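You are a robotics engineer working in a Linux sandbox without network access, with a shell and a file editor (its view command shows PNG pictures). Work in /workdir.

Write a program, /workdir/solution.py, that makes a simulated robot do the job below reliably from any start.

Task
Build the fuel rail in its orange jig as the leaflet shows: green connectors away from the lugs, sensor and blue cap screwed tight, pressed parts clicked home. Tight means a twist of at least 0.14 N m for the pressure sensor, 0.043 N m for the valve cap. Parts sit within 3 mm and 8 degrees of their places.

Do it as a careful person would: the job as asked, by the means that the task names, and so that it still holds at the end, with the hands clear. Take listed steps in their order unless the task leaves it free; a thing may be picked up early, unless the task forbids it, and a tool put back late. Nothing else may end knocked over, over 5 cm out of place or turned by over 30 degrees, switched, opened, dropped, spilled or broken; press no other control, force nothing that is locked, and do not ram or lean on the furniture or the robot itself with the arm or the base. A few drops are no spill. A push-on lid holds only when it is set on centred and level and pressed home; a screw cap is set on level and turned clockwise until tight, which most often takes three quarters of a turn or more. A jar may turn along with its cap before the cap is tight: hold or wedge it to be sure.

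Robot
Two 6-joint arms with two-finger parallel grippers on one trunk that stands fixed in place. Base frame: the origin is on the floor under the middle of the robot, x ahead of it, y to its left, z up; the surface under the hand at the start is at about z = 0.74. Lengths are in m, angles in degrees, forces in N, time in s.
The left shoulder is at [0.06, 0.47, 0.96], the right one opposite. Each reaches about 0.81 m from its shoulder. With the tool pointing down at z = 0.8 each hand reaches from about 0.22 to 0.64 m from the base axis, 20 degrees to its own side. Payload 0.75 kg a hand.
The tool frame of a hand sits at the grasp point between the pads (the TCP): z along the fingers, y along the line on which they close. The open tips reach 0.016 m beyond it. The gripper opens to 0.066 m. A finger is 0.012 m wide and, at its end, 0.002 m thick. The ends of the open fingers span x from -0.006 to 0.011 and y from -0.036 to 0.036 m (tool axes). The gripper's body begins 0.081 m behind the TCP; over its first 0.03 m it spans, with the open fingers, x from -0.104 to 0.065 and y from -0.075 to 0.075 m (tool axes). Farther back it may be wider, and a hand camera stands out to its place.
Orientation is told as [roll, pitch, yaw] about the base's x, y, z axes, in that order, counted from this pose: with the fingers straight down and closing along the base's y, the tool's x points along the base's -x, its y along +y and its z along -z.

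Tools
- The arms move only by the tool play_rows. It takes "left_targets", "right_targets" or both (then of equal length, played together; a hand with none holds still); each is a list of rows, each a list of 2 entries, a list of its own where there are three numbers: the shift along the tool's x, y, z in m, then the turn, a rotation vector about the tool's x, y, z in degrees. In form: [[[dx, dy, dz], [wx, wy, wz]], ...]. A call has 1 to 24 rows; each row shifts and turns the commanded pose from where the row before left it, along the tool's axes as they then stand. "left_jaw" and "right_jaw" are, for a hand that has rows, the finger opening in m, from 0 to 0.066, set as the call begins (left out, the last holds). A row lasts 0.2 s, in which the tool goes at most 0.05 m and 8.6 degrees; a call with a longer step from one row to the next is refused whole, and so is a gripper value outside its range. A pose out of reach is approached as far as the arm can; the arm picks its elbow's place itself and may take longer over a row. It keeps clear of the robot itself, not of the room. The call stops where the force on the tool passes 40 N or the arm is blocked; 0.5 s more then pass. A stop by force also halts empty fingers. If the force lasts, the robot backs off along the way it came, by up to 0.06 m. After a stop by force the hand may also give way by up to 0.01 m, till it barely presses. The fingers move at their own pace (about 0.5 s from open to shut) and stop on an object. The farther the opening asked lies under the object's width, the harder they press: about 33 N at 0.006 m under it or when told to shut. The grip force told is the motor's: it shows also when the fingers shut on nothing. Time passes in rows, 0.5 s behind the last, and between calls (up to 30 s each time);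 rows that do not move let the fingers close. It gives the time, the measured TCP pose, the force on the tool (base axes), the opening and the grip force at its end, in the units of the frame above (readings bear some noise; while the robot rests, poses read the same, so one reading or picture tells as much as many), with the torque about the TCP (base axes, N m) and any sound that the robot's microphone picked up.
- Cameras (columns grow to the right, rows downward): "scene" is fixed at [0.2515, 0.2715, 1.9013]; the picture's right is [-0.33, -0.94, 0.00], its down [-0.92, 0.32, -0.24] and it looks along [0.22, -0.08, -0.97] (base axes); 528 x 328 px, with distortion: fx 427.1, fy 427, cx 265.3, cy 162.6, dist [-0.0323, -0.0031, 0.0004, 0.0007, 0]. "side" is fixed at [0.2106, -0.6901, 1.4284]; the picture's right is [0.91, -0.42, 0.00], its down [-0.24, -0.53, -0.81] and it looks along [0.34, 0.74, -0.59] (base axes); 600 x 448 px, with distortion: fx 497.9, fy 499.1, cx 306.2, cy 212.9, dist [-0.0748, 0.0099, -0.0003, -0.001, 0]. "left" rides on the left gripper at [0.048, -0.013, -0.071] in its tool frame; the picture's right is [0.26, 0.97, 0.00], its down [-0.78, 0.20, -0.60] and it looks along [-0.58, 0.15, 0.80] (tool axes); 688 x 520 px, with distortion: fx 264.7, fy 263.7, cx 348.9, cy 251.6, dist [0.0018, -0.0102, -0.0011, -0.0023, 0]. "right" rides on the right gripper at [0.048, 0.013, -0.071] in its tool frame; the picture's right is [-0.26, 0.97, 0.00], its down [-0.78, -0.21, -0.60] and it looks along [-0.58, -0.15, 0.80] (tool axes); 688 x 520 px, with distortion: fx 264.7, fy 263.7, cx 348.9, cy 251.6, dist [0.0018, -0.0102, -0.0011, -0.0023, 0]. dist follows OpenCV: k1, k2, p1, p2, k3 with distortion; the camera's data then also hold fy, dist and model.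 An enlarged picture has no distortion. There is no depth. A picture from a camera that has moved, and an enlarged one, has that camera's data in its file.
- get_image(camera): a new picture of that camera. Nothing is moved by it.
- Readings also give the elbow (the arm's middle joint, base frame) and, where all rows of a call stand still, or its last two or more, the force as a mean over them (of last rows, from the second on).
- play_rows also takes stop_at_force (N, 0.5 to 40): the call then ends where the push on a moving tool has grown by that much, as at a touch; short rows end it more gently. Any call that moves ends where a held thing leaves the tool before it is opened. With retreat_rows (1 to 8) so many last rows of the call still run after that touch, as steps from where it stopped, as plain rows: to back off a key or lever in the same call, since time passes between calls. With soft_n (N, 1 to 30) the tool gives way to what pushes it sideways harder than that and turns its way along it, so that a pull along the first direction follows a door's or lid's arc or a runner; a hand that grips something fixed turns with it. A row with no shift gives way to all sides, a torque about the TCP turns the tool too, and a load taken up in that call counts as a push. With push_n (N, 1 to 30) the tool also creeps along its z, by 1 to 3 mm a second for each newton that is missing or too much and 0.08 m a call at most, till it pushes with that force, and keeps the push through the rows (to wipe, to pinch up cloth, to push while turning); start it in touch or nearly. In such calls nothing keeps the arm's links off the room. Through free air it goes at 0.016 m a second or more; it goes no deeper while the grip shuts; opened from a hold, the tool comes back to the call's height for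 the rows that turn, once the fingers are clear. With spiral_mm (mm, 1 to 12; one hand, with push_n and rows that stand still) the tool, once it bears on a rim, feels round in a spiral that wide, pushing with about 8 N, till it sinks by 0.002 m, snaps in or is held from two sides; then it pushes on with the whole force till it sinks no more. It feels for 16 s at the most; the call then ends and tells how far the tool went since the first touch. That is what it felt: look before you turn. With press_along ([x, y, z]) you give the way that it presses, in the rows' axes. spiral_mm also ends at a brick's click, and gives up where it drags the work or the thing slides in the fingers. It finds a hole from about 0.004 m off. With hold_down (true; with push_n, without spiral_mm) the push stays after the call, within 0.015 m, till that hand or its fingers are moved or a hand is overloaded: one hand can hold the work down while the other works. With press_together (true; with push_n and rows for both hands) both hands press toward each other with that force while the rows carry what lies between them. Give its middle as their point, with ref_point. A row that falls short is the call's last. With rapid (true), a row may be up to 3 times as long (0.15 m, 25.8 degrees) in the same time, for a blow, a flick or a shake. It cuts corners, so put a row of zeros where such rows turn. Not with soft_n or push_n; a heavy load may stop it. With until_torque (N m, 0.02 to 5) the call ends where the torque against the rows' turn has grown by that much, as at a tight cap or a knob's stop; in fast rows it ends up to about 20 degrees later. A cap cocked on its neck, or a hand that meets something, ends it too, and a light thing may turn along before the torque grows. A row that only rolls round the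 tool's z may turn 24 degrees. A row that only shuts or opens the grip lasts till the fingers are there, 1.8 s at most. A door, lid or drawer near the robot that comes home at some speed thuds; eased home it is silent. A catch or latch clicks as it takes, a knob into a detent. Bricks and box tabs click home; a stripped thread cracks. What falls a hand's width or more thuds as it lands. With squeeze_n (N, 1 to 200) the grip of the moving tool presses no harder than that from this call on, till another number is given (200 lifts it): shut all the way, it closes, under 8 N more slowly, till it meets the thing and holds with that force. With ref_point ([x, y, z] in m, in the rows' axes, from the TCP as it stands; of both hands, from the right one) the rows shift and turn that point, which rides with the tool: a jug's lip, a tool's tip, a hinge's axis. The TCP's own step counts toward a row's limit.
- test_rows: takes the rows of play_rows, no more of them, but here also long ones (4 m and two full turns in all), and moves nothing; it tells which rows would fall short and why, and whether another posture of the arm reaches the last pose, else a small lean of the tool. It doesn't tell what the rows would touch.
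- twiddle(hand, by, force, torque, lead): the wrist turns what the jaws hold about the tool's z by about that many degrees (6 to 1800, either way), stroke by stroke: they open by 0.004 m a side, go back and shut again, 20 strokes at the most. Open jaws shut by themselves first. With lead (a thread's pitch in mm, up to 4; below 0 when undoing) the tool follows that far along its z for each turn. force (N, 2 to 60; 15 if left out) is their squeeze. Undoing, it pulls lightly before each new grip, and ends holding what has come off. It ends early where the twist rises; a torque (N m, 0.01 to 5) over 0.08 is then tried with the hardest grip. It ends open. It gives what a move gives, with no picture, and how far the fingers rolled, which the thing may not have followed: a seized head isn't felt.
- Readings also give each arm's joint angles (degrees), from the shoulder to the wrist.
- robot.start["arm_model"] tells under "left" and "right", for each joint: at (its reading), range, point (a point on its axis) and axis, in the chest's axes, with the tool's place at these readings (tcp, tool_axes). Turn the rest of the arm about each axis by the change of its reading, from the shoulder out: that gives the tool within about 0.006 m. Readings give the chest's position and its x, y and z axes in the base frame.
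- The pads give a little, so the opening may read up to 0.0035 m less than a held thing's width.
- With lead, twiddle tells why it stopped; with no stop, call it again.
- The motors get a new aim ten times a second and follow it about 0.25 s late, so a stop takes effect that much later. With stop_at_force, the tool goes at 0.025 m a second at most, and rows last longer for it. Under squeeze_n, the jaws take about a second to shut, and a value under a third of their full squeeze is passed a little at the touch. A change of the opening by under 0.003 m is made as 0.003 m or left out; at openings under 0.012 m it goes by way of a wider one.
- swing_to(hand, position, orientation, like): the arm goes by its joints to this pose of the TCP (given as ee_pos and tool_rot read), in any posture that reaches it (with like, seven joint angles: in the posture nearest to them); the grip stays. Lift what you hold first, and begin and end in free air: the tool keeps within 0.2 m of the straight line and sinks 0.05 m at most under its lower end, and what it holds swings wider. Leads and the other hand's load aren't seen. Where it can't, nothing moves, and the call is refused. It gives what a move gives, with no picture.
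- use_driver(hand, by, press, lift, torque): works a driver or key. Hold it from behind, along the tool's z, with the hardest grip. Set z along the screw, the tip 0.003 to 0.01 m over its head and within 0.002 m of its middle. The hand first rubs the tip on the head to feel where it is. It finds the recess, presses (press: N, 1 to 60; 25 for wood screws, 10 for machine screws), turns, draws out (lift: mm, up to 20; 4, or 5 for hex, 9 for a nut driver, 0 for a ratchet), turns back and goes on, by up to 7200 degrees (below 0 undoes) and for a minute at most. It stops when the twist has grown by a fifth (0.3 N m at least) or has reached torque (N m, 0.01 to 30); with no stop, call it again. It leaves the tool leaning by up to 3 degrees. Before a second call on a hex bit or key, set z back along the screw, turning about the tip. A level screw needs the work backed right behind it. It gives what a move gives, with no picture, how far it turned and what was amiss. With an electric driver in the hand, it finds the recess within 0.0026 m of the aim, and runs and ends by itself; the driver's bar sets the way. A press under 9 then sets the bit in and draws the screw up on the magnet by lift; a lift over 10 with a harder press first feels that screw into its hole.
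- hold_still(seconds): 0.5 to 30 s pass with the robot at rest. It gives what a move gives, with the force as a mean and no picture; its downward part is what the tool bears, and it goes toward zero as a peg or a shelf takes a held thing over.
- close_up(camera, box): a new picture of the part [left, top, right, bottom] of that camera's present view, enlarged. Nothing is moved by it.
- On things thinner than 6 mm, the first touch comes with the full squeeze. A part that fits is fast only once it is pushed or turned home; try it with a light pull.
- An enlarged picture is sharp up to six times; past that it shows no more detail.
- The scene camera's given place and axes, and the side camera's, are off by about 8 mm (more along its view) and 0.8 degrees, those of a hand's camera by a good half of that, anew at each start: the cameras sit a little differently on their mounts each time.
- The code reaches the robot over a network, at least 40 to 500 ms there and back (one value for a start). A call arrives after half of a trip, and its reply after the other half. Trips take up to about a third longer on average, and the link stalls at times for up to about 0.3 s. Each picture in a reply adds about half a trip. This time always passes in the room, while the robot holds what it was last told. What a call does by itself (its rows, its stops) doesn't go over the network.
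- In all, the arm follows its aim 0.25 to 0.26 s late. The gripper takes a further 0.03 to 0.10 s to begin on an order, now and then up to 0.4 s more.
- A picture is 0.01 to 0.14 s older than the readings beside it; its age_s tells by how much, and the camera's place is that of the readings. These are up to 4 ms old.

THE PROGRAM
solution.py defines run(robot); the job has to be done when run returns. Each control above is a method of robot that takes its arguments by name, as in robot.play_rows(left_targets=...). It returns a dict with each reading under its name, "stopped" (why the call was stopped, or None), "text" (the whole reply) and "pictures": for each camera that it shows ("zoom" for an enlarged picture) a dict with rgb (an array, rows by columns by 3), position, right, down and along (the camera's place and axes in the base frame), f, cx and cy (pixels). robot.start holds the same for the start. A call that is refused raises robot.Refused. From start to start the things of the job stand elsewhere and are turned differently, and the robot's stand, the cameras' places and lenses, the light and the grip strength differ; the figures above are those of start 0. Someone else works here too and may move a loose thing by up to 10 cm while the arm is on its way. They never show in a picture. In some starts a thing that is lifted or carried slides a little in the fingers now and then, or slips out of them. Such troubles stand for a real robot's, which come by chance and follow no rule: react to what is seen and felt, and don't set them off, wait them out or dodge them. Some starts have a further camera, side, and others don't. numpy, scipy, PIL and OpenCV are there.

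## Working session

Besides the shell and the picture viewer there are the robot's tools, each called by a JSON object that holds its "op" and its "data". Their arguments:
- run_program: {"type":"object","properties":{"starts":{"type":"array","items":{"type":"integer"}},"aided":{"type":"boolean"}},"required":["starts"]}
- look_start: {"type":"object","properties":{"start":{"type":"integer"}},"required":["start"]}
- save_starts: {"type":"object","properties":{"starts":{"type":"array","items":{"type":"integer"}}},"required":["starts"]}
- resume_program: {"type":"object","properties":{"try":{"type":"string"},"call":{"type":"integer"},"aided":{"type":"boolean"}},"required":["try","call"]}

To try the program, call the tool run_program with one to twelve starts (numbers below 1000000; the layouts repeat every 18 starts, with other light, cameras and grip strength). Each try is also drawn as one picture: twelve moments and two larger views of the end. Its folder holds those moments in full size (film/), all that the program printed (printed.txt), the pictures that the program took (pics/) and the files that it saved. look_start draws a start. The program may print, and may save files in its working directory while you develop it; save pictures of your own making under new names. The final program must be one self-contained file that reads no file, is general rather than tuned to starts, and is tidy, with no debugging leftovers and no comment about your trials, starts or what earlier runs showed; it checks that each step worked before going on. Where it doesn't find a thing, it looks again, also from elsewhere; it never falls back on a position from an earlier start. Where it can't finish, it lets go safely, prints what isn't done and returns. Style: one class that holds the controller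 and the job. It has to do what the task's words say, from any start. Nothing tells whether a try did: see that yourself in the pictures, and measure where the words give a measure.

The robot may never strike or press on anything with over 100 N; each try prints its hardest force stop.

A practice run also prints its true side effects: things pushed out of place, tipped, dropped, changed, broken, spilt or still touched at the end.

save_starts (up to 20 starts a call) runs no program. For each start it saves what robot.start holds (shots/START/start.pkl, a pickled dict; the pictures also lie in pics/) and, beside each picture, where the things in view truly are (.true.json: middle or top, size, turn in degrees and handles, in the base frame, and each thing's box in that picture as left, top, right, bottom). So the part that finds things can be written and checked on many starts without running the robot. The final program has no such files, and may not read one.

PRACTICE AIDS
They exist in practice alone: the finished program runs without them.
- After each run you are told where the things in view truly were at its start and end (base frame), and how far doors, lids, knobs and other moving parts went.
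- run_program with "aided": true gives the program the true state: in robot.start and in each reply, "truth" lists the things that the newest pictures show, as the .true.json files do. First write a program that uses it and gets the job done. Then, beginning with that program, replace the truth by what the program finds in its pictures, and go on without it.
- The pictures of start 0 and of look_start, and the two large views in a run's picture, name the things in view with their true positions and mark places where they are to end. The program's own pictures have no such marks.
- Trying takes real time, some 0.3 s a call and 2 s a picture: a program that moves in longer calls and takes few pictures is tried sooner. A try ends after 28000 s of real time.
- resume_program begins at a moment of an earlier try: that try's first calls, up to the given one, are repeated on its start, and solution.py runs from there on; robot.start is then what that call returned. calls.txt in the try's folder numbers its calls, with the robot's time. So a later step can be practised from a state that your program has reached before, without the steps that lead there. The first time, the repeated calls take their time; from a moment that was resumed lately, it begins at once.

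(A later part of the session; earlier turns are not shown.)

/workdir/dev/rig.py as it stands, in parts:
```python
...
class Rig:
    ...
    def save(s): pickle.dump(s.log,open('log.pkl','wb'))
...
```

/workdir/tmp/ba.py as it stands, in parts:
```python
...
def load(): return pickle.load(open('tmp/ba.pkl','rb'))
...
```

```bash
cd /workdir; cat src/e_setup.py src/f_find.py; cat dev/common.py dev/exp10.py; ls runs/002_start0/pics
```

```text
    # ------------------------------------------------------------ getting ready

    def find_jig(self, arm):
        """Looks along the bench for the jig, and makes its frame that of the work."""
        for x, y, yaw in ((450, 0, 0), (450, 150, 0), (400, -100, 30), (520, 100, -30), (350, 300, 0)):
            turned_hand = self.base @ turn('z', yaw * DEG) @ turn('y', -8 * DEG) @ frame(FINGERS_DOWN, 0)
            spot = carried(self.base, (x, -y * arm.side, TABLE_HEIGHT))
            pose = self.facing(arm, spot, 330, turned_hand)
            self.travel(arm, pose)
            view = self.picture(arm)
            guess = jig_guess(view)
            if guess.score < 0.2:
                continue
            before, self.base = self.base, inverse(guess.pose) @ self.base
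            if not self.fixed:
                if self.sight_jig(view, scatter((12, 12, 10), (3, 3, 2.5))):
                    self.fixed = [(FIXTURE, np.eye(4))]
                    return True
            else:
                view.pose = inverse(guess.pose) @ view.pose
                found = self.sight_jig(view, scatter((12, 12, 10), (3, 3, 2.5)))
                if found:
                    self.base = before
                    self.calibrate(arm, 4)
                    return True
            self.base = before
        return False

    def study_jig(self, arm, count):
        """Looks at the jig from the poses that teach most about the arm's errors."""
        for _ in range(2 * count):
            if len(arm.sightings) >= count:
                break
            yaw, heading = self.rng.uniform(-np.pi, np.pi, (2, 300))
            turns = turn('z', heading) @ turn('x', self.rng.uniform(0, 45, 300) * DEG) @ turn('z', yaw)
            spots = np.c_[self.rng.uniform(-230, 230, 300), np.zeros((300, 2))]
            poses = self.facing(arm, spots, 230, turns @ frame(FINGERS_DOWN, 0))
            q, reached = self.joints(arm, poses)
            reached &= (self.headroom(poses, self.riders(arm), 40) > 60) & (abs(q[:, 3]) < 100 * DEG)
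            gains = []
            for option in q[reached][:50]:
                slopes = self.camera_slopes(arm, option)[1]
                gain = np.linalg.slogdet(slopes @ arm.doubt @ slopes.T + POSE_NOISE)[1]
                gains.append(gain - 0.5 * abs(option - arm.q).max())
            self.travel(arm, poses[reached][np.argmax(gains)])
            self.sight_jig(self.picture(arm))

    def get_ready(self):
        self.lenses = {name: Record(focal=shot['f'], centre=np.array([shot['cx'], shot['cy']]))
                       for name, shot in self.reading['pictures'].items()}
        for arm in self.arms:
            self.anchor(arm)
        for arm in self.arms:
            self.travel(arm, self.base @ frame(FINGERS_DOWN, (330, -330 * arm.side, TABLE_HEIGHT + 230)))
            self.find_camera(arm)
            self.grip(arm, OPEN)
            if not self.find_jig(arm):
                return False
            behind = carried(self.base, block(inverse(self.base)[0, 3] + 170, 1300, -900, 900, 0, 1))
            fill(self.barred, behind[:, :2] - MAP_CORNER, 255)
            self.maps = {}
            self.study_jig(arm, 8)
        return True

    # ------------------------------------------------------------ finding the parts

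    def ground(self, point):
        """The height of what a loose part at this point rests on: the table or the plate of the jig."""
        return 8.0 if abs(point[0]) < 215 and abs(point[1] - 9) < 49 else 0.3

    def map_clutter(self, views):
        """Bars the back of the bench where no view shows it bare; the leaflet there leans away from its foot."""
        cell, size = 4.0, (215, 400)
        to_base, corner = inverse(self.base @ shift(z=TABLE_HEIGHT)), np.array([140.0, -800.0])
        bare = np.zeros(size[::-1], bool)
        for view in views:
            light, a, b = np.moveaxis(view.tones, -1, 0)
            odd = ((light > 0.25) | (np.hypot(a, b) > 0.25)) & (silhouette(view, self.fixed) == 0)
            seen_from = Record(**{**vars(view), 'pose': to_base @ view.pose})
            odd, shown = plan_view(seen_from, np.float32(odd), 0.0, corner, size, cell)
            odd = cv2.morphologyEx(np.uint8(shown & (odd > 0.5)), cv2.MORPH_CLOSE, square(5)) | ~shown
            bare |= shown & (cv2.morphologyEx(odd, cv2.MORPH_OPEN, square(9)) == 0)
        x = corner[0] + cell * np.arange(size[0])
        barred = np.maximum.accumulate((~bare & (x > to_base[0, 3] + 170)) | (x > 810), axis=1)
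        heights = np.uint8(np.minimum(barred * (15 + 2 * cell * np.cumsum(barred, axis=1)), 255))
        heights[:, 0] = 200
        to_map = shift(*-MAP_CORNER) @ inverse(to_base) @ shift(*corner) @ np.diag([cell, cell, 1, 1])
        self.barred = cv2.warpAffine(heights, to_map[:2, [0, 1, 3]], MAP_SIZE[::-1], flags=cv2.INTER_NEAREST,
                                     borderMode=cv2.BORDER_REPLICATE)
        self.maps = {}

    def in_the_open(self, point):
        column, row = (point[:2] - MAP_CORNER).astype(int)
        return bool(self.on_bench(point)) and self.barred[row, column] == 0

    def guesses(self, kind, view, pixel):
        """The least misfit, and the likeliest poses, of a resting part whose mark is at this pixel."""
        shape, mark = DRAWINGS[kind], MARKS[kind][1]
        slid = []
        for pose in resting_turns(kind):
            lowest, anchor = carried(pose, shape.corners)[:, 2].min(), carried(pose, mark)
            spot = on_level(view, pixel, anchor[2] - lowest)
            spot = on_level(view, pixel, anchor[2] - lowest + self.ground(spot))
            slid.append(slide(view, shape, shift(*(spot - anchor)) @ pose, 6))
        misfits, poses = zip(*sorted(slid, key=lambda guess: guess[0]))
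        standing = [pose for pose in poses[3:] if abs(pose[2, 2]) > 0.99 and kind != 'rail']
        return misfits[0] + 0.4 * (1 - showing(view, shape, poses[0])), list(poses[:3]) + standing

    def recognise(self, kind, view, guesses, views):
        """The best fit, in all the views, that grows from guesses made in one of them."""
        shape, best, blockers = DRAWINGS[kind], Record(merit=0.0), self.fixed + self.blockers()
        for guess in guesses:
            doubt = self.rest_doubt(guess, 3)
            pose = refine([view], shape, guess, doubt, (3, 2, 1.5), self.fixed).pose
            others = [other for other in views if showing(other, shape, pose) > 0.2]
            fit = refine(others, shape, pose, doubt, (4, 3, 2, 1.5, 1, 1), self.fixed, guess)
            share, count = agreement(others, shape, fit.pose, blockers)
            fit.merit = share * min(1, 0.55 + 0.3 * count) - 0.01 * fit.stray
            best = max(best, fit, key=lambda option: option.merit)
        return best

    @staticmethod
    def rest_doubt(pose, height):
        """How far a resting part may be from a guess: one that stands is level, one that lies may lean."""
        standing = abs(pose[2, 2]) > 0.99
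        doubt = scatter((3, 3, 0.3), (0.3, 0.3, 5)) if standing else scatter((3, 3, height), 7)
        to_part = adjoint(frame(pose[:3, :3].T, 0))
        return to_part @ doubt @ to_part.T

    def candidates(self, kind, views):
        """The patches in the views that may be a part of this kind, the best first."""
        paint, _, least, _ = MARKS[kind]
        found, screened = [], []
        for view in views:
            size = min(np.linalg.norm(on_level(view, PICTURE / 2, 10.0) - view.pose[:3, 3]) / view.focal, 2.0)
            found += [Record(view=view, pixel=pixel, spot=on_level(view, pixel, 12.0), size=min(area / least, 4))
                      for pixel, area in patches(view, paint, self.blockers(), size) if least < area < 12 * least]
        for patch in sorted(found, key=lambda option: -option.size * self.rng.uniform(1, 1.1)):
            near = [other.misfit for other in screened if np.linalg.norm(other.spot - patch.spot) < 15]
            if len(near) < 3 and min(near, default=1) > 0.3 and len(screened) < 100 and self.in_the_open(patch.spot):
                patch.misfit, patch.guesses = self.guesses(kind, patch.view, patch.pixel)
                screened.append(patch)
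        return sorted([patch for patch in screened if patch.misfit < 0.8], key=lambda option: option.misfit)

    def find_parts(self, views):
        """Gives the parts whose places aren't known the best fits in these views."""
        def take(fit, least):
            if lost and fit.merit > least:
                middle = carried(fit.pose, DRAWINGS[kind].middle)
                if all(np.linalg.norm(carried(pose, shape.middle) - middle) > 8 for shape, pose in self.blockers()):
                    lost.pop().pose = fit.pose

        for view in views:
            view.distances = edge_distances(view.tones)
        for kind in MARKS:
            lost, fits = [part for part in self.parts if part.kind == kind and part.pose is None], []
            for patch in self.candidates(kind, views) if lost else []:
                column, row = np.int32(patch.pixel)
                if lost and len(fits) < 16 and not silhouette(patch.view, self.blockers())[row, column]:
                    fits.append(self.recognise(kind, patch.view, patch.guesses, views))
                    take(fits[-1], SURE)
            for doubtful in sorted(fits, key=lambda option: -option.merit):
                take(doubtful, LIKELY)

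    def scan(self, around=None, reach=2000.0):
        """Views that show the bench, or the part of it round a point, twice over."""
        grid = np.meshgrid(np.arange(240, 790, 20), np.arange(-670, 680, 20), TABLE_HEIGHT)
        cells = carried(self.base, np.stack(grid, -1).reshape(-1, 3))
        wanted = 2.0 * (np.linalg.norm(cells - (0 if around is None else around), axis=1) < reach)
        nearest = np.argmin([np.linalg.norm(cells - self.shoulder(arm), axis=1) for arm in self.arms], axis=0)
        views = []
        for k, arm in enumerate(self.arms):
            for _ in range(8):
                own = np.flatnonzero((nearest == k) & (wanted > 0))
                if (wanted[own] ** 2).sum() < min(60, reach / 5) or arm.held:
                    break
                lean, heading, yaw = self.rng.uniform((0, -np.pi, -np.pi), (35 * DEG, np.pi, np.pi), (500, 3)).T
                turns = turn('z', heading) @ turn('x', lean) @ turn('z', yaw) @ frame(FINGERS_DOWN, 0)
                poses = self.facing(arm, cells[self.rng.choice(own, 500)], 340, turns, -0.25)
                q, usable = self.joints(arm, poses)
                usable &= (self.headroom(poses, self.riders(arm), 30) > 30) & (abs(q[:, 3]) < 90 * DEG)
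                cameras = poses[usable] @ arm.camera
                sight = cells - cameras[:, None, :3, 3]
                pixels = project(self.lenses[arm.name], sight @ cameras[:, :3, :3])
                shown = (abs(pixels - (344, 128)) < (325, 112)).all(-1) & (unit(sight)[..., 2] < -0.72)
                gains = shown @ (wanted ** 2 * np.where(nearest == k, 1, 0.5)) / (4 + abs(q[usable] - arm.q).max(1))
                self.travel(arm, poses[usable][gains.argmax()])
                wanted = np.maximum(wanted - shown[gains.argmax()], 0)
                views += [self.picture(arm, zoom=1.8, middle=(x, 0)) for x in (0, PICTURE[0])]
        return views

    def survey(self, around=None, reach=2000.0):
        views = self.scan(around, reach)
        for view in views:
            self.sight_jig(view)
        if not self.blockers() and around is None:
            self.map_clutter(views)
        self.find_parts(views)

    def look_for(self, part):
        """Searches the bench round the place where a part has gone missing."""
        spot, part.pose = carried(part.pose, part.drawing.middle) * (1, 1, 0), None
        for reach in (60 + part.drawing.radius, 160 + part.drawing.radius):
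            if part.pose is None:
                self.survey(spot, reach)

    def follow(self, view, shape, pose, doubt, blockers):
        """The fit of a drawing that is expected near a pose; it is searched for more widely if it isn't there."""
        view.distances = edge_distances(view.tones)
        best, scale = Record(merit=-1.0), view.focal / np.linalg.norm(carried(pose, shape.middle) - view.pose[:3, 3])
        for spread in (0, 2, 12):
            start = search(view, shape, pose, doubt * spread, self.rng, blockers) if spread else pose
            fit = refine([view], shape, start, doubt * max(spread / 2, 1), (0.8 * scale, 0.5 * scale, 3, 2, 1.5, 1.5),
                         blockers, pose)
            fit.merit = agreement([view], shape, fit.pose, blockers)[0] - 0.003 * spread
            best = max(best, fit, key=lambda option: option.merit)
            if best.merit > 0.62:
                break
        return best

    def framing(self, part, pose, margin):
        """Points that frame a part, or the middle of a long one, with a margin."""
        corners = part.drawing.corners
        low, high = np.maximum(corners.min(0), -80) - margin, np.minimum(corners.max(0), 80) + margin
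        return carried(pose, block(*np.c_[low, high].ravel()))

    def examine(self, arm, part):
        """Mends a resting part's pose from a close view; tells whether it was there."""
        view = self.picture(arm, self.framing(part, part.pose, 8), 3)
        fit = self.follow(view, part.drawing, part.pose, self.rest_doubt(part.pose, 0.8),
                          self.fixed + self.blockers(part))
        if fit.merit > LIKELY:
            part.pose = fit.pose
        return fit.merit > LIKELY

    @staticmethod
    def grip_doubt(part, adrift):
        """How far a held part may be from where it is thought to be, in a hand whose own place is this uncertain."""
        to_middle = adjoint(shift(*-part.drawing.middle) @ inverse(part.in_hand) @ shift(PAD_X, 0, BITES[0][0]))
        return to_middle @ (scatter((0.6, 0.3, 1.0), (1.5, 4.0, 2.0)) + scatter(adrift, 0)) @ to_middle.T

    def examine_held(self, arm, view):
        """Mends the pose of the part in the hand; tells whether it was seen."""
        part, tool = arm.held, view.pose @ inverse(arm.camera)
        fit = self.follow(view, part.drawing, tool @ part.in_hand, self.grip_doubt(part, 0.0), [])
        if fit.merit > LIKELY:
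            part.in_hand = inverse(tool) @ fit.pose
        return fit.merit > LIKELY


import resource


def r1(v):
    return np.round(v, 1)


class X(Dev):
    shots = 0
    stop_after = None

    def follow(self, view, shape, pose, doubt, blockers):
        fit = super().follow(view, shape, pose, doubt, blockers)
        d = difference(pose, fit.pose)
        self.shots += 1
        name = 'f%04d_%d.jpg' % (self.robot.n, self.shots)
        overlay(view, [(shape, fit.pose)], name)
        kind = next((k for k, s in DRAWINGS.items() if s is shape), 'jig')
        self.say('  follow', kind, name, 'merit %.2f' % fit.merit, r1(carried(fit.pose, shape.middle) - carried(pose, shape.middle)), r1(pose[:3, :3] @ d[3:] / DEG))
        return fit

    def sight_jig(self, view, doubt=None):
        return FuelRailJob.sight_jig(self, view, doubt)

    def survey(self, around=None, reach=2000.0):
        self.say('survey', around, reach)
        super().survey(around, reach)
        self.say('surveyed; missing', [p.kind for p in self.parts if p.pose is None], 'rss', resource.getrusage(0).ru_maxrss // 1000)
        if around is None:
            self.checkpoint('survey')

    def scan(self, around=None, reach=2000.0):
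        views = super().scan(around, reach)
        self.say('views', len(views))
        return views

    def take(self, part, fitting):
        self.say('take', part.kind, r1(part.pose[:3, 3]), 'tilt %.0f' % (slant(part.pose) / DEG))
        return super().take(part, fitting)

    def close_on(self, arm, part, grasp, pose):
        r = super().close_on(arm, part, grasp, pose)
        g = grasps_of(part.kind)
        self.say('  close_on', arm.name, 'w %.1f end %d lean %.0f' % (g.widths[grasp], g.ends[grasp], g.leans[grasp] / DEG), 'open %.1f' % arm.opening, 'FAILED' if r is None else r1((r - g.poses[grasp])[[0, 2], 3]), 'q', (arm.q / DEG).round())
        return r

    def put_down(self, arm, fitting):
        part = arm.held
        r = super().put_down(arm, fitting)
        self.say('put down', r, None if part.pose is None else r1(part.pose[:3, 3]))
        return r

    def hand_over(self, giver, meeting):
        self.say('meeting cost %.1f fitting %.1f' % (meeting.cost, meeting.fitting))
        super().hand_over(giver, meeting)
        self.say('handed', [a.held is not None for a in self.arms], [round(a.opening, 1) for a in self.arms])

    def set_aside(self, part):
        self.say('SET ASIDE', part.kind)
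        super().set_aside(part)

    def look_for(self, part):
        self.say('LOST', part.kind)
        super().look_for(part)

    def bear(self, arm, seat, force):
        if not self.trail:
            self.trail.append('at %s' % r1((self.pose(arm) @ arm.held.in_hand - seat)[:3, 3]))
        super().bear(arm, seat, force)
        self.trail.append('%d:%.1f' % (force, self.height(arm, seat)))

    def push(self, arm, step, seat, most):
        self.trail = []
        h = super().push(arm, step, seat, most)
        self.say('  push', arm.name, ' '.join(self.trail), 'CLICK' if self.clicked else 'no click', r1((self.pose(arm) @ arm.held.in_hand - seat)[:3, 3]), 'open %.1f' % arm.opening, 'q', (arm.q / DEG).round())
        return h

    def stroke(self, arm, pose, start, end, push=0.0):
        t = super().stroke(arm, pose, start, end, push)
        self.trail.append('%.2f' % t)
        self.last_stroke = r1((self.pose(arm) @ arm.held.in_hand - pose)[:3, 3])
        return t

    def screw(self, arm, step, seat, height):
        self.trail = []
        self.say('  range', r1(np.array(self.spin_range(arm, seat)) / DEG))
        ok = super().screw(arm, step, seat, height)
        self.say('  screw', ok, ' '.join(self.trail), self.last_stroke)
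        return ok

    def inspect(self, arm, step):
        o = super().inspect(arm, step)
        self.say('  inspect', None if o is None else (r1(o[:3]), r1(o[3:] / DEG)))
        return o

    def perform(self, step):
        if step.done:
            return True
        self.say('STEP', step.kind, step.seat[:2, 3])
        ok = super().perform(step)
        self.checkpoint('%s %s' % (step.kind, 'DONE' if ok else 'FAILED'))
        return ok and step.kind != self.stop_after

    def drive(self, arm, path, exact=False):
        q0 = arm.q.copy()
        ok = super().drive(arm, path, exact)
        with open('drives.pkl', 'ab') as f:
            pickle.dump((arm.side, arm.held.weight if arm.held else 0, ok, exact, q0, np.array(path[-3:]), arm.bias.copy(), arm.q.copy(), self.robot.n), f)
        return ok


def resumed(robot, path, stop_after=None):
    job = X.restore(robot, path)
    job.stop_after = stop_after
    job.get_ready = lambda: True
    for arm in job.arms:
        job.read(arm)
    return job


def trial(robot):
    resumed(robot, '/workdir/runs/025_start0/state0486.pkl').run()
000_left.json
000_left.png
000_right.json
000_right.png
000_scene.json
000_scene.png
000_side.json
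000_side.png
001_zoom.json
001_zoom.png
002_zoom.json
002_zoom.png
003_zoom.json
003_zoom.png
004_zoom.json
004_zoom.png
005_zoom.json
005_zoom.png
006_zoom.json
006_zoom.png
007_zoom.json
007_zoom.png
008_zoom.json
008_zoom.png
009_zoom.json
009_zoom.png
010_zoom.json
010_zoom.png
012_zoom.json
012_zoom.png
013_zoom.json
013_zoom.png
```

```bash
cd /workdir; cat mont.py; ls tmp/z*.png; python3 - <<'E'
from PIL import Image
import glob
fs=sorted(glob.glob('runs/002_start0/pics/*_zoom.png'))
ims=[Image.open(f).convert('RGB').resize((344,260)) for f in fs]
W=Image.new('RGB',(344*4,260*3))
for i,im in enumerate(ims): W.paste(im,((i%4)*344,(i//4)*260))
W.save('tmp/m.png')
E
```

```text
import sys
from PIL import Image
def mont(files,out,cols=2,scale=1.0):
    ims=[Image.open(f).convert('RGB') for f in files]
    w=max(i.width for i in ims);h=max(i.height for i in ims)
    rows=(len(ims)+cols-1)//cols
    M=Image.new('RGB',(w*cols,h*rows))
    for k,i in enumerate(ims): M.paste(i,((k%cols)*w,(k//cols)*h))
    if scale!=1: M=M.resize((int(M.width*scale),int(M.height*scale)),Image.LANCZOS)
    M.save(out)
if __name__=='__main__':
    mont(sys.argv[4:],sys.argv[1],int(sys.argv[2]),float(sys.argv[3]))
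tmp/z00.png
tmp/z01.png
tmp/z02.png
tmp/z03.png
tmp/z04.png
tmp/z05.png
tmp/z06.png
tmp/z07.png
tmp/z08.png
tmp/z09.png
tmp/z10.png
tmp/z11.png
tmp/z12.png
tmp/z13.png
tmp/z14.png
```

View /workdir/tmp/m.png

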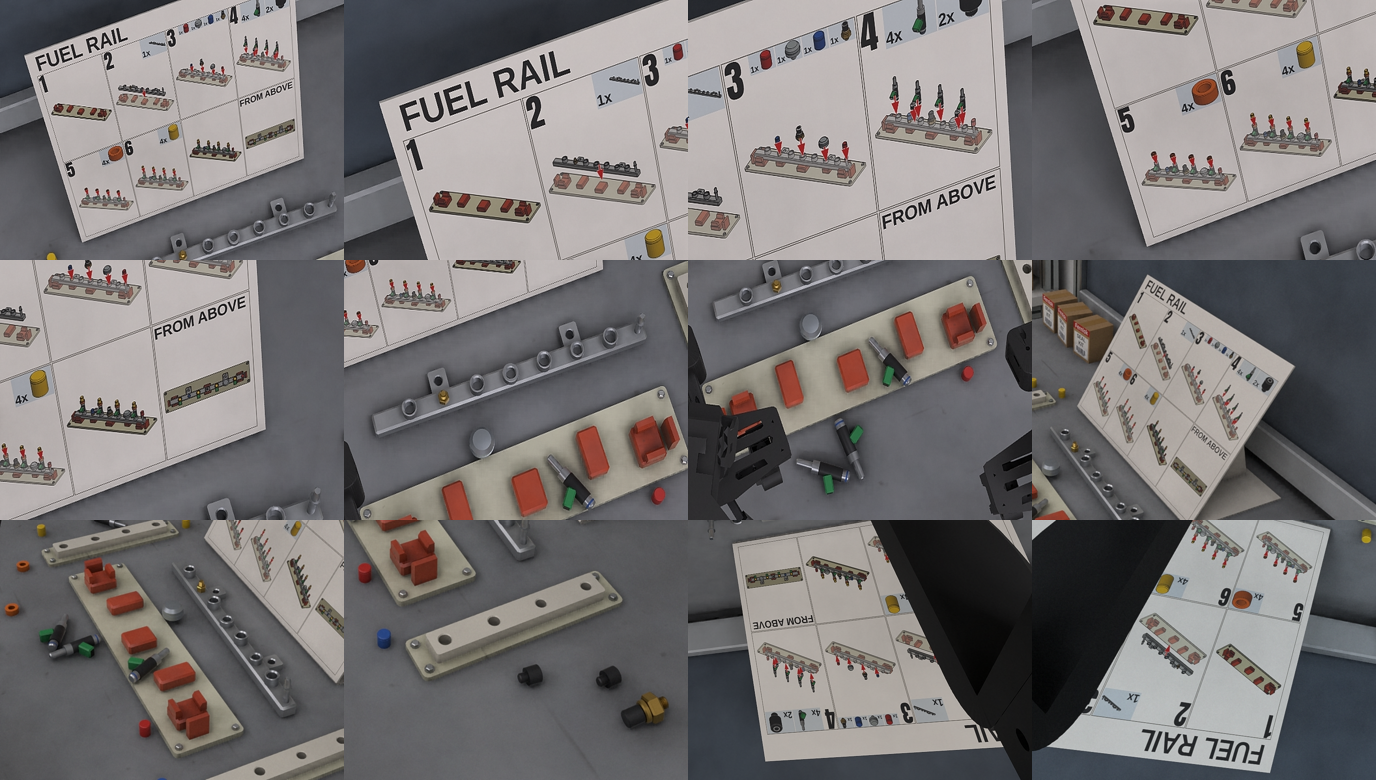

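```bash
cd /workdir; grep -h "push" runs/02[0-7]*/log.txt | cut -c1-300; ls shots | head -30; python3 - <<'E'
import json,glob,pickle,numpy as np
for s in range(18):
    T=[]
    for f in glob.glob(f'shots/{s}/pics/*.true.json'):
        d=json.load(open(f)); T+= d if isinstance(d,list) else d.get('things',[])
    if s==0: print([ (t.get('name'),) for t in T][:30]); print(T[0])
E
```

```text
0
1
10
11
12
13
14
15
16
17
2
3
4
5
6
7
8
9
[('fuel rail',), ('cushion ring',), ('nozzle cap',), ('cushion ring',), ('nozzle cap',), ('cushion ring',), ('nozzle cap',), ('cushion ring',), ('nozzle cap',), ('fuel injector',), ('fuel injector',), ('fuel injector',), ('fuel injector',), ('pressure sensor',), ('pulse damper',), ('mounting bush',), ('fuel rail',), ('cushion ring',), ('nozzle cap',), ('cushion ring',), ('nozzle cap',), ('cushion ring',), ('nozzle cap',), ('cushion ring',), ('nozzle cap',), ('fuel injector',), ('fuel injector',), ('fuel injector',), ('fuel injector',), ('pressure sensor',)]
{'name': 'fuel rail', 'centre': [0.651, 0.078, 0.769], 'size': [0.38, 0.051, 0.058], 'yaw': -92.0, 'tilt': 0, 'foot_top_z': [0.74, 0.798], 'box': [300, 186, 383, 290]}
```

```bash
cd /workdir; ls runs/02[0-7]*; grep -h -i "bush\|click\|snap" runs/02[3-5]*/log.txt runs/02[3-5]*/printed.txt | cut -c1-400 | tail -30
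```

```text
runs/020_start0:
calls.txt
drives.pkl
f0142_6.png
f0147_7.png
f0147_8.png
f0149_10.png
f0149_9.png
f0168_11.png
f0168_12.png
f0171_13.png
f0176_14.png
f0176_15.png
f0196_16.png
f0196_17.png
film
film.png
log.txt
pics
printed.txt
s0165_pressed.png
s0193_pressed.png
solution.py
state0149.pkl
state0168.pkl
state0176.pkl
state0196.pkl
tape.pkl

runs/021_start0:
calls.txt
drives.pkl
f0200_18.png
f0205_19.png
f0212_20.png
f0217_21.png
f0217_22.png
f0231_23.png
f0231_24.png
f0242_25.png
f0242_26.png
f0253_27.png
f0253_28.png
f0264_29.png
f0264_30.png
f0275_31.png
f0275_32.png
f0286_33.png
f0286_34.png
film
film.png
log.txt
pics
printed.txt
s0225_set.png
solution.py
state0217.pkl
state0288.pkl
tape.pkl

runs/022_start0:
calls.txt
f0292_23.png
f0292_24.png
f0303_25.png
f0303_26.png
f0314_27.png
f0314_28.png
f0325_29.png
f0325_30.png
f0336_31.png
f0336_32.png
f0347_33.png
f0347_34.png
f0358_35.png
f0358_36.png
f0369_37.png
f0369_38.png
film
film.png
log.txt
pics
printed.txt
solution.py
tape.pkl

runs/023_start0:
calls.txt
f0292_23.png
f0292_24.png
f0305_25.png
f0305_26.png
f0318_27.png
f0318_28.png
f0330_29.png
f0330_30.png
f0341_31.png
f0341_32.png
f0352_33.png
f0352_34.png
f0363_35.png
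f0363_36.png
film
film.png
log.txt
pics
printed.txt
solution.py
tape.pkl

runs/024_start0:
calls.txt
drives.pkl
f0291_35.png
f0299_36.png
f0306_37.png
f0306_38.png
f0320_39.png
f0331_40.png
f0342_41.png
film
film.png
h0320.png
h0331.png
h0342.png
log.txt
pics
printed.txt
s0314_set.png
solution.py
state0303.pkl
state0306.pkl
state0347.pkl
tape.pkl

runs/025_start0:
calls.txt
drives.pkl
f0353_42.png
f0364_43.png
f0375_44.png
f0386_45.png
f0397_46.png
f0409_47.png
f0420_48.png
f0431_49.png
f0442_50.png
f0447_51.png
f0453_52.png
f0455_53.png
f0462_54.png
f0469_55.png
f0469_56.png
f0486_57.png
f0486_58.png
film
film.png
h0353.png
h0364.png
h0375.png
h0386.png
h0397.png
h0409.png
h0420.png
h0431.png
h0442.png
log.txt
pics
printed.txt
s0483_pressed.png
solution.py
state0444.pkl
state0469.pkl
state0486.pkl
tape.pkl

runs/026_start0:
calls.txt
drives.pkl
film
film.png
h.png
log.txt
pics
printed.txt
solution.py
tape.pkl

runs/027_start0:
calls.txt
drives.pkl
film
film.png
log.txt
pics
printed.txt
solution.py
state0535.pkl
tape.pkl
#444 t=927 cpu=9 pick bush [357.37  26.94   9.37] tilt 90
#451 t=946 cpu=9 pick bush [357.11  27.02   9.5 ] tilt 90
#453 t=948 cpu=10 pick bush [394.52  95.88   9.29] tilt 90
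   #480 play_rows: heard: snap
#486 t=1014 cpu=12 checkpoint bush
```

```bash
cd /workdir; sed -n '/#453/,$p' runs/025_start0/log.txt | cut -c1-260 | tail -40; cat dev/harness.py; head -c 1500 shots/0/pics/000_scene.true.json; grep -i -A3 "jig" runs/025_start0/printed.txt | head
```

```text
#453 t=948 cpu=10 follow f0453_52.png merit 0.34 moved [ 9.77 21.11 -0.21] [ -2.79  -5.17 -19.48]
#453 t=948 cpu=10 pick bush [394.52  95.88   9.29] tilt 90
#455 t=950 cpu=10 follow f0455_53.png merit 0.82 moved [-0.32 -0.08  0.01] [-0.32 -0.05  0.29]
#457 t=956 cpu=10 close_on right open 8.3 [ 1.88  0.   -0.98] q [18. 53. 64. -2. 56. 18.]
#458 t=958 cpu=10 picked right w 9.8 end 1 lean 100 tcp [398.64  99.33  47.36] open 8.6 ff 33.1 F [3.4, 2.4, -2.4] T [-0.07, 0.01, 0.0] 
#458 t=958 cpu=10 meeting cost 3.3 fitting 1.3 [  0.16   0.68  -0.72 418.27  48.65 885.74]
#462 t=969 cpu=11 follow f0462_54.png merit 0.80 moved [-2.52  0.45 -1.1 ] [-2.83 -8.03  1.13]
#464 t=974 cpu=11 close_on left open 16.6 [0.36 0.   0.25] q [28. 42. 84. 70. 72. 64.]
#466 t=979 cpu=11 handed [True, False] [16.6, 18.6]
#469 t=989 cpu=11 follow f0469_55.png merit 0.83 moved [ 0.26  0.4  -0.42] [ 0.03 -0.36  0.05]
#469 t=989 cpu=11 follow f0469_56.png merit 0.72 moved [-0.39 -0.23  0.2 ] [-0.08  0.04 -0.07]
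#469 t=989 cpu=11 checkpoint aimed
#470 t=992 cpu=11 h 10.0 [-0.64  1.31 10.59] tilt [ 0.42 -0.1  -0.23] F [11.7, -7.4, -1.1] open 16.6
#471 t=994 cpu=11 F  2 [-0.42 -0.95  9.39] tilt [-0.2 -0.1  0. ] [-16.7, 10.3, 2.8] open 16.6
#472 t=995 cpu=11 F  3 [-0.09  0.66  7.48] tilt [ 0.2 -0.2 -0. ] [-3.2, 1.8, 4.9] open 16.6
#473 t=996 cpu=11 F  4 [-0.42  0.29  5.05] tilt [ 0.1 -0.2 -0. ] [-17.0, 9.9, 3.2] open 16.6
#474 t=998 cpu=11 F  6 [-0.27  0.2   3.35] tilt [ 0.1 -0.1 -0.1] [-7.2, 4.6, 6.2] open 16.6
#475 t=1000 cpu=11 F  8 [-0.18  0.3   2.96] tilt [ 0.1 -0.2 -0.1] [-1.0, 0.3, 11.2] open 16.6
#476 t=1001 cpu=11 F 10 [-0.11  0.39  2.85] tilt [ 0.3  0.1 -0.1] [-12.3, 6.4, 13.3] open 16.6
#477 t=1002 cpu=11 F 12 [-0.14  0.29  2.82] tilt [-0.  -0.4 -0.1] [-5.3, 2.2, 16.0] open 16.6
#478 t=1004 cpu=11 F 15 [-0.03  0.44  2.52] tilt [ 0.1 -0.2 -0.1] [-0.8, 1.4, 18.5] open 16.6
#479 t=1006 cpu=11 F 18 [-0.05  0.31  2.47] tilt [ 0.1 -0.2 -0.1] [-10.3, 5.9, 19.4] open 16.6
   #480 play_rows: heard: snap
#480 t=1007 cpu=11 F 21 [-0.16 -0.05  1.4 ] tilt [ 0.1 -0.1 -0.1] [2.0, -1.7, 22.3] open 16.6
#481 t=1008 cpu=11 F 24 [-0.2  -0.24  1.06] tilt [ 0.  -0.1 -0.1] [-9.5, 6.1, 24.9] open 16.6
#482 t=1010 cpu=11 relaxed [-0.17 -0.38  1.27] [1.3, -0.8, -2.1]
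#486 t=1014 cpu=12 follow f0486_57.png merit 0.53 moved [-0.72 -0.21  0.36] [-0.01  0.03 -0.01]
#486 t=1014 cpu=12 follow f0486_58.png merit 0.82 moved [-0.24  0.59  1.23] [ 0.08 -0.06  0.01]
#486 t=1014 cpu=12 checkpoint bush


# ---------------------------------------------------------------- development harness
import pickle, time, os, traceback, sys
np.set_printoptions(precision=2, suppress=True, linewidth=200)
cv2.setNumThreads(1)
LOG = open('log.txt', 'a')


def note(*a):
    print(*a, file=LOG, flush=True)


class Tap:
    def __init__(self, robot):
        self.inner, self.start, self.Refused, self.n = robot, robot.start, robot.Refused, 0
        self.file = open('tape.pkl', 'wb')
        self.truth = robot.start.get('truth')
        self.clock = 0
        pickle.dump(('start', {}, robot.start), self.file)

    def __getattr__(self, name):
        def go(**k):
            r = getattr(self.inner, name)(**k)
            self.n += 1
            self.clock = r.get('clock', self.clock)
            self.truth = r.get('truth', self.truth)
            slim = dict(r)
            slim['pictures'] = {c: {**p, 'rgb': cv2.imencode('.png', p['rgb'], [cv2.IMWRITE_PNG_COMPRESSION, 1])[1]} for c, p in (r.get('pictures') or {}).items()}
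            pickle.dump((name, k, slim), self.file)
            self.file.flush()
            odd = [l for l in r['text'].split('\n') if not l.startswith(('left', 'right', 'chest', 'clock', 'stops so far'))]
            if name != 'close_up' and odd:
                note('   #%d %s:' % (self.n, name), ' | '.join(odd)[:400])
            return r
        return go


def overlay(view, things, name, gain=1.0):
    t = view.tones
    l = t[..., 0] + np.log(136)
    b = l - 2 * t[..., 2] / 3
    g = l + t[..., 2] / 3 - t[..., 1] / 2
    im = np.clip((np.exp(np.dstack([b, g, g + t[..., 1]])) - 8) * gain, 0, 255).astype(np.uint8).copy()
    cv2.drawContours(im, cv2.findContours(view.masked.copy(), cv2.RETR_LIST, cv2.CHAIN_APPROX_NONE)[0], -1, (255, 0, 255), 1)
    for shape, pose in things:
        rows = edges(view, shape, pose)
        if len(rows):
            px, across, _ = trace(view, rows, pose)
            for p, a in zip(px, across[:, ::-1] * [1.5, -1.5]):
                cv2.line(im, tuple(((p - a) * 16).astype(int)), tuple(((p + a) * 16).astype(int)), (255, 255, 0), 1, cv2.LINE_AA, 4)
    if name:
        cv2.imwrite(name, im)
    return im


class Dev(FuelRailJob):
    def __init__(self, robot):
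        super().__init__(robot if type(robot).__name__ != 'Robot' else Tap(robot))

    def say(self, *a):
        note('#%d t=%.0f cpu=%.0f' % (self.robot.n, self.robot.clock, time.process_time()), *a)

    def checkpoint(self, tag=''):
        state = {k: v for k, v in self.__dict__.items() if k not in ('robot', 'maps', 'barred', 'reading', 'get_ready', 'stop_after')}
        state['barred'] = cv2.imencode('.png', self.barred)[1]
        pickle.dump(state, open('state%04d.pkl' % self.robot.n, 'wb'))
        self.say('checkpoint', tag)

    @classmethod
    def restore(cls, robot, path):
        self = cls.__new__(cls)
        self.__dict__.update(pickle.load(open(path, 'rb')))
        self.robot, self.maps, self.reading = robot if type(robot).__name__ != 'Robot' else Tap(robot), {}, robot.start
        self.robot.n = int(path[-8:-4])
        self.barred = cv2.imdecode(self.barred, 0)
        for part in self.parts:
            part.drawing = DRAWINGS[part.kind]
            part.weight = WEIGHTS.get(part.kind, 0.2)
        self.fixed = [(FIXTURE, np.eye(4))]
        old, self.steps, self.clicked = getattr(self, 'steps', []), leaflet(), False
        fitted = [p for p in self.parts if getattr(p, 'fitted', False)]
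        for s, o in zip(self.steps, old):
            s.done, s.part = o.done, getattr(o, 'part', None)
            if s.done and s.part is None:
                s.part = next(p for p in fitted if p.kind == s.kind and not any(t.part is p for t in self.steps))
        return self

    def find_camera(self, arm):
        s = super().find_camera(arm)
        d = difference(arm.told_camera, arm.camera)
        self.say('camera', arm.name, '%.2f' % s, arm.camera[:3, 3] - arm.told_camera[:3, 3], d[3:] / DEG)
        return s

    def sight_jig(self, view, doubt=None):
        before = self.pose(view.arm, view.q) @ view.arm.camera
        ok = super().sight_jig(view, doubt)
        d = difference(before @ inverse(view.arm.camera), view.pose @ inverse(view.arm.camera))
        self.say('jig', view.arm.name, ok, d[:3], d[3:] / DEG)
        return ok


def run(robot):
    try:
        trial(robot)
    except Exception:
        note(traceback.format_exc())
        print('EXCEPTION', traceback.format_exc()[-300:])


def legacy(robot, S):
    """A job restored from the old survey checkpoints."""
    import glob
    job = Dev.restore(robot, sorted(glob.glob('/workdir/runs/013_start%d/state*.pkl' % S))[-1])
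    views, _ = pickle.load(open('/workdir/runs/013_start%d/survey.pkl' % S, 'rb'))
    for v in views:
        v.tones = v.tones.astype(np.float32)
    job.map_clutter(views)
    job.parts = [Record(kind=k, drawing=DRAWINGS[k], pose=p, last=None, weight=WEIGHTS.get(k, 0.2), fitted=False)
                 for k, p in pickle.load(open('/workdir/tmp/parts%d.pkl' % S, 'rb'))]
    return job
{"time_s": 0.0, "things": [{"name": "fuel rail", "centre": [0.651, 0.078, 0.769], "size": [0.38, 0.051, 0.058], "yaw": -92.0, "tilt": 0, "foot_top_z": [0.74, 0.798], "box": [223, 95, 351, 144]}, {"name": "cushion ring", "centre": [0.419, 0.633, 0.745], "size": [0.021, 0.02, 0.01], "yaw": -69.0, "tilt": 0, "foot_top_z": [0.74, 0.75], "box": [116, 253, 125, 262]}, {"name": "nozzle cap", "centre": [0.299, 0.193, 0.749], "size": [0.015, 0.015, 0.018], "yaw": 174.0, "tilt": 0, "foot_top_z": [0.74, 0.758], "box": [287, 244, 293, 250]}, {"name": "cushion ring", "centre": [0.304, 0.501, 0.745], "size": [0.021, 0.02, 0.01], "yaw": -59.0, "tilt": 0, "foot_top_z": [0.74, 0.75], "box": [175, 279, 183, 288]}, {"name": "nozzle cap", "centre": [0.716, 0.389, 0.749], "size": [0.015, 0.015, 0.018], "yaw": -104.0, "tilt": 0, "foot_top_z": [0.74, 0.758], "box": [173, 126, 179, 133]}, {"name": "cushion ring", "centre": [0.407, 0.381, 0.745], "size": [0.021, 0.02, 0.01], "yaw": 162.0, "tilt": 0, "foot_top_z": [0.74, 0.75]}, {"name": "nozzle cap", "centre": [0.467, 0.475, 0.749], "size": [0.015, 0.015, 0.018], "yaw": -146.0, "tilt": 0, "foot_top_z": [0.74, 0.758], "box": [168, 218, 174, 225]}, {"name": "cushion ring", "centre": [0.358, 0.268, 0.745], "size": [0.021, 0.02, 0.01], "yaw": 109.0, "tilt": 0, "foot_top_z": [0.74, 0.75], "box": [252, 231, 260, 239]}, {"name": "nozzle cap", "centre": [0.678, 0.458, 0.749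], "size": [0.015, 0.015, 0.018], "yaw": 116.0, "tilt": 0, "foot_top_z": [0.74, 0.758]
```

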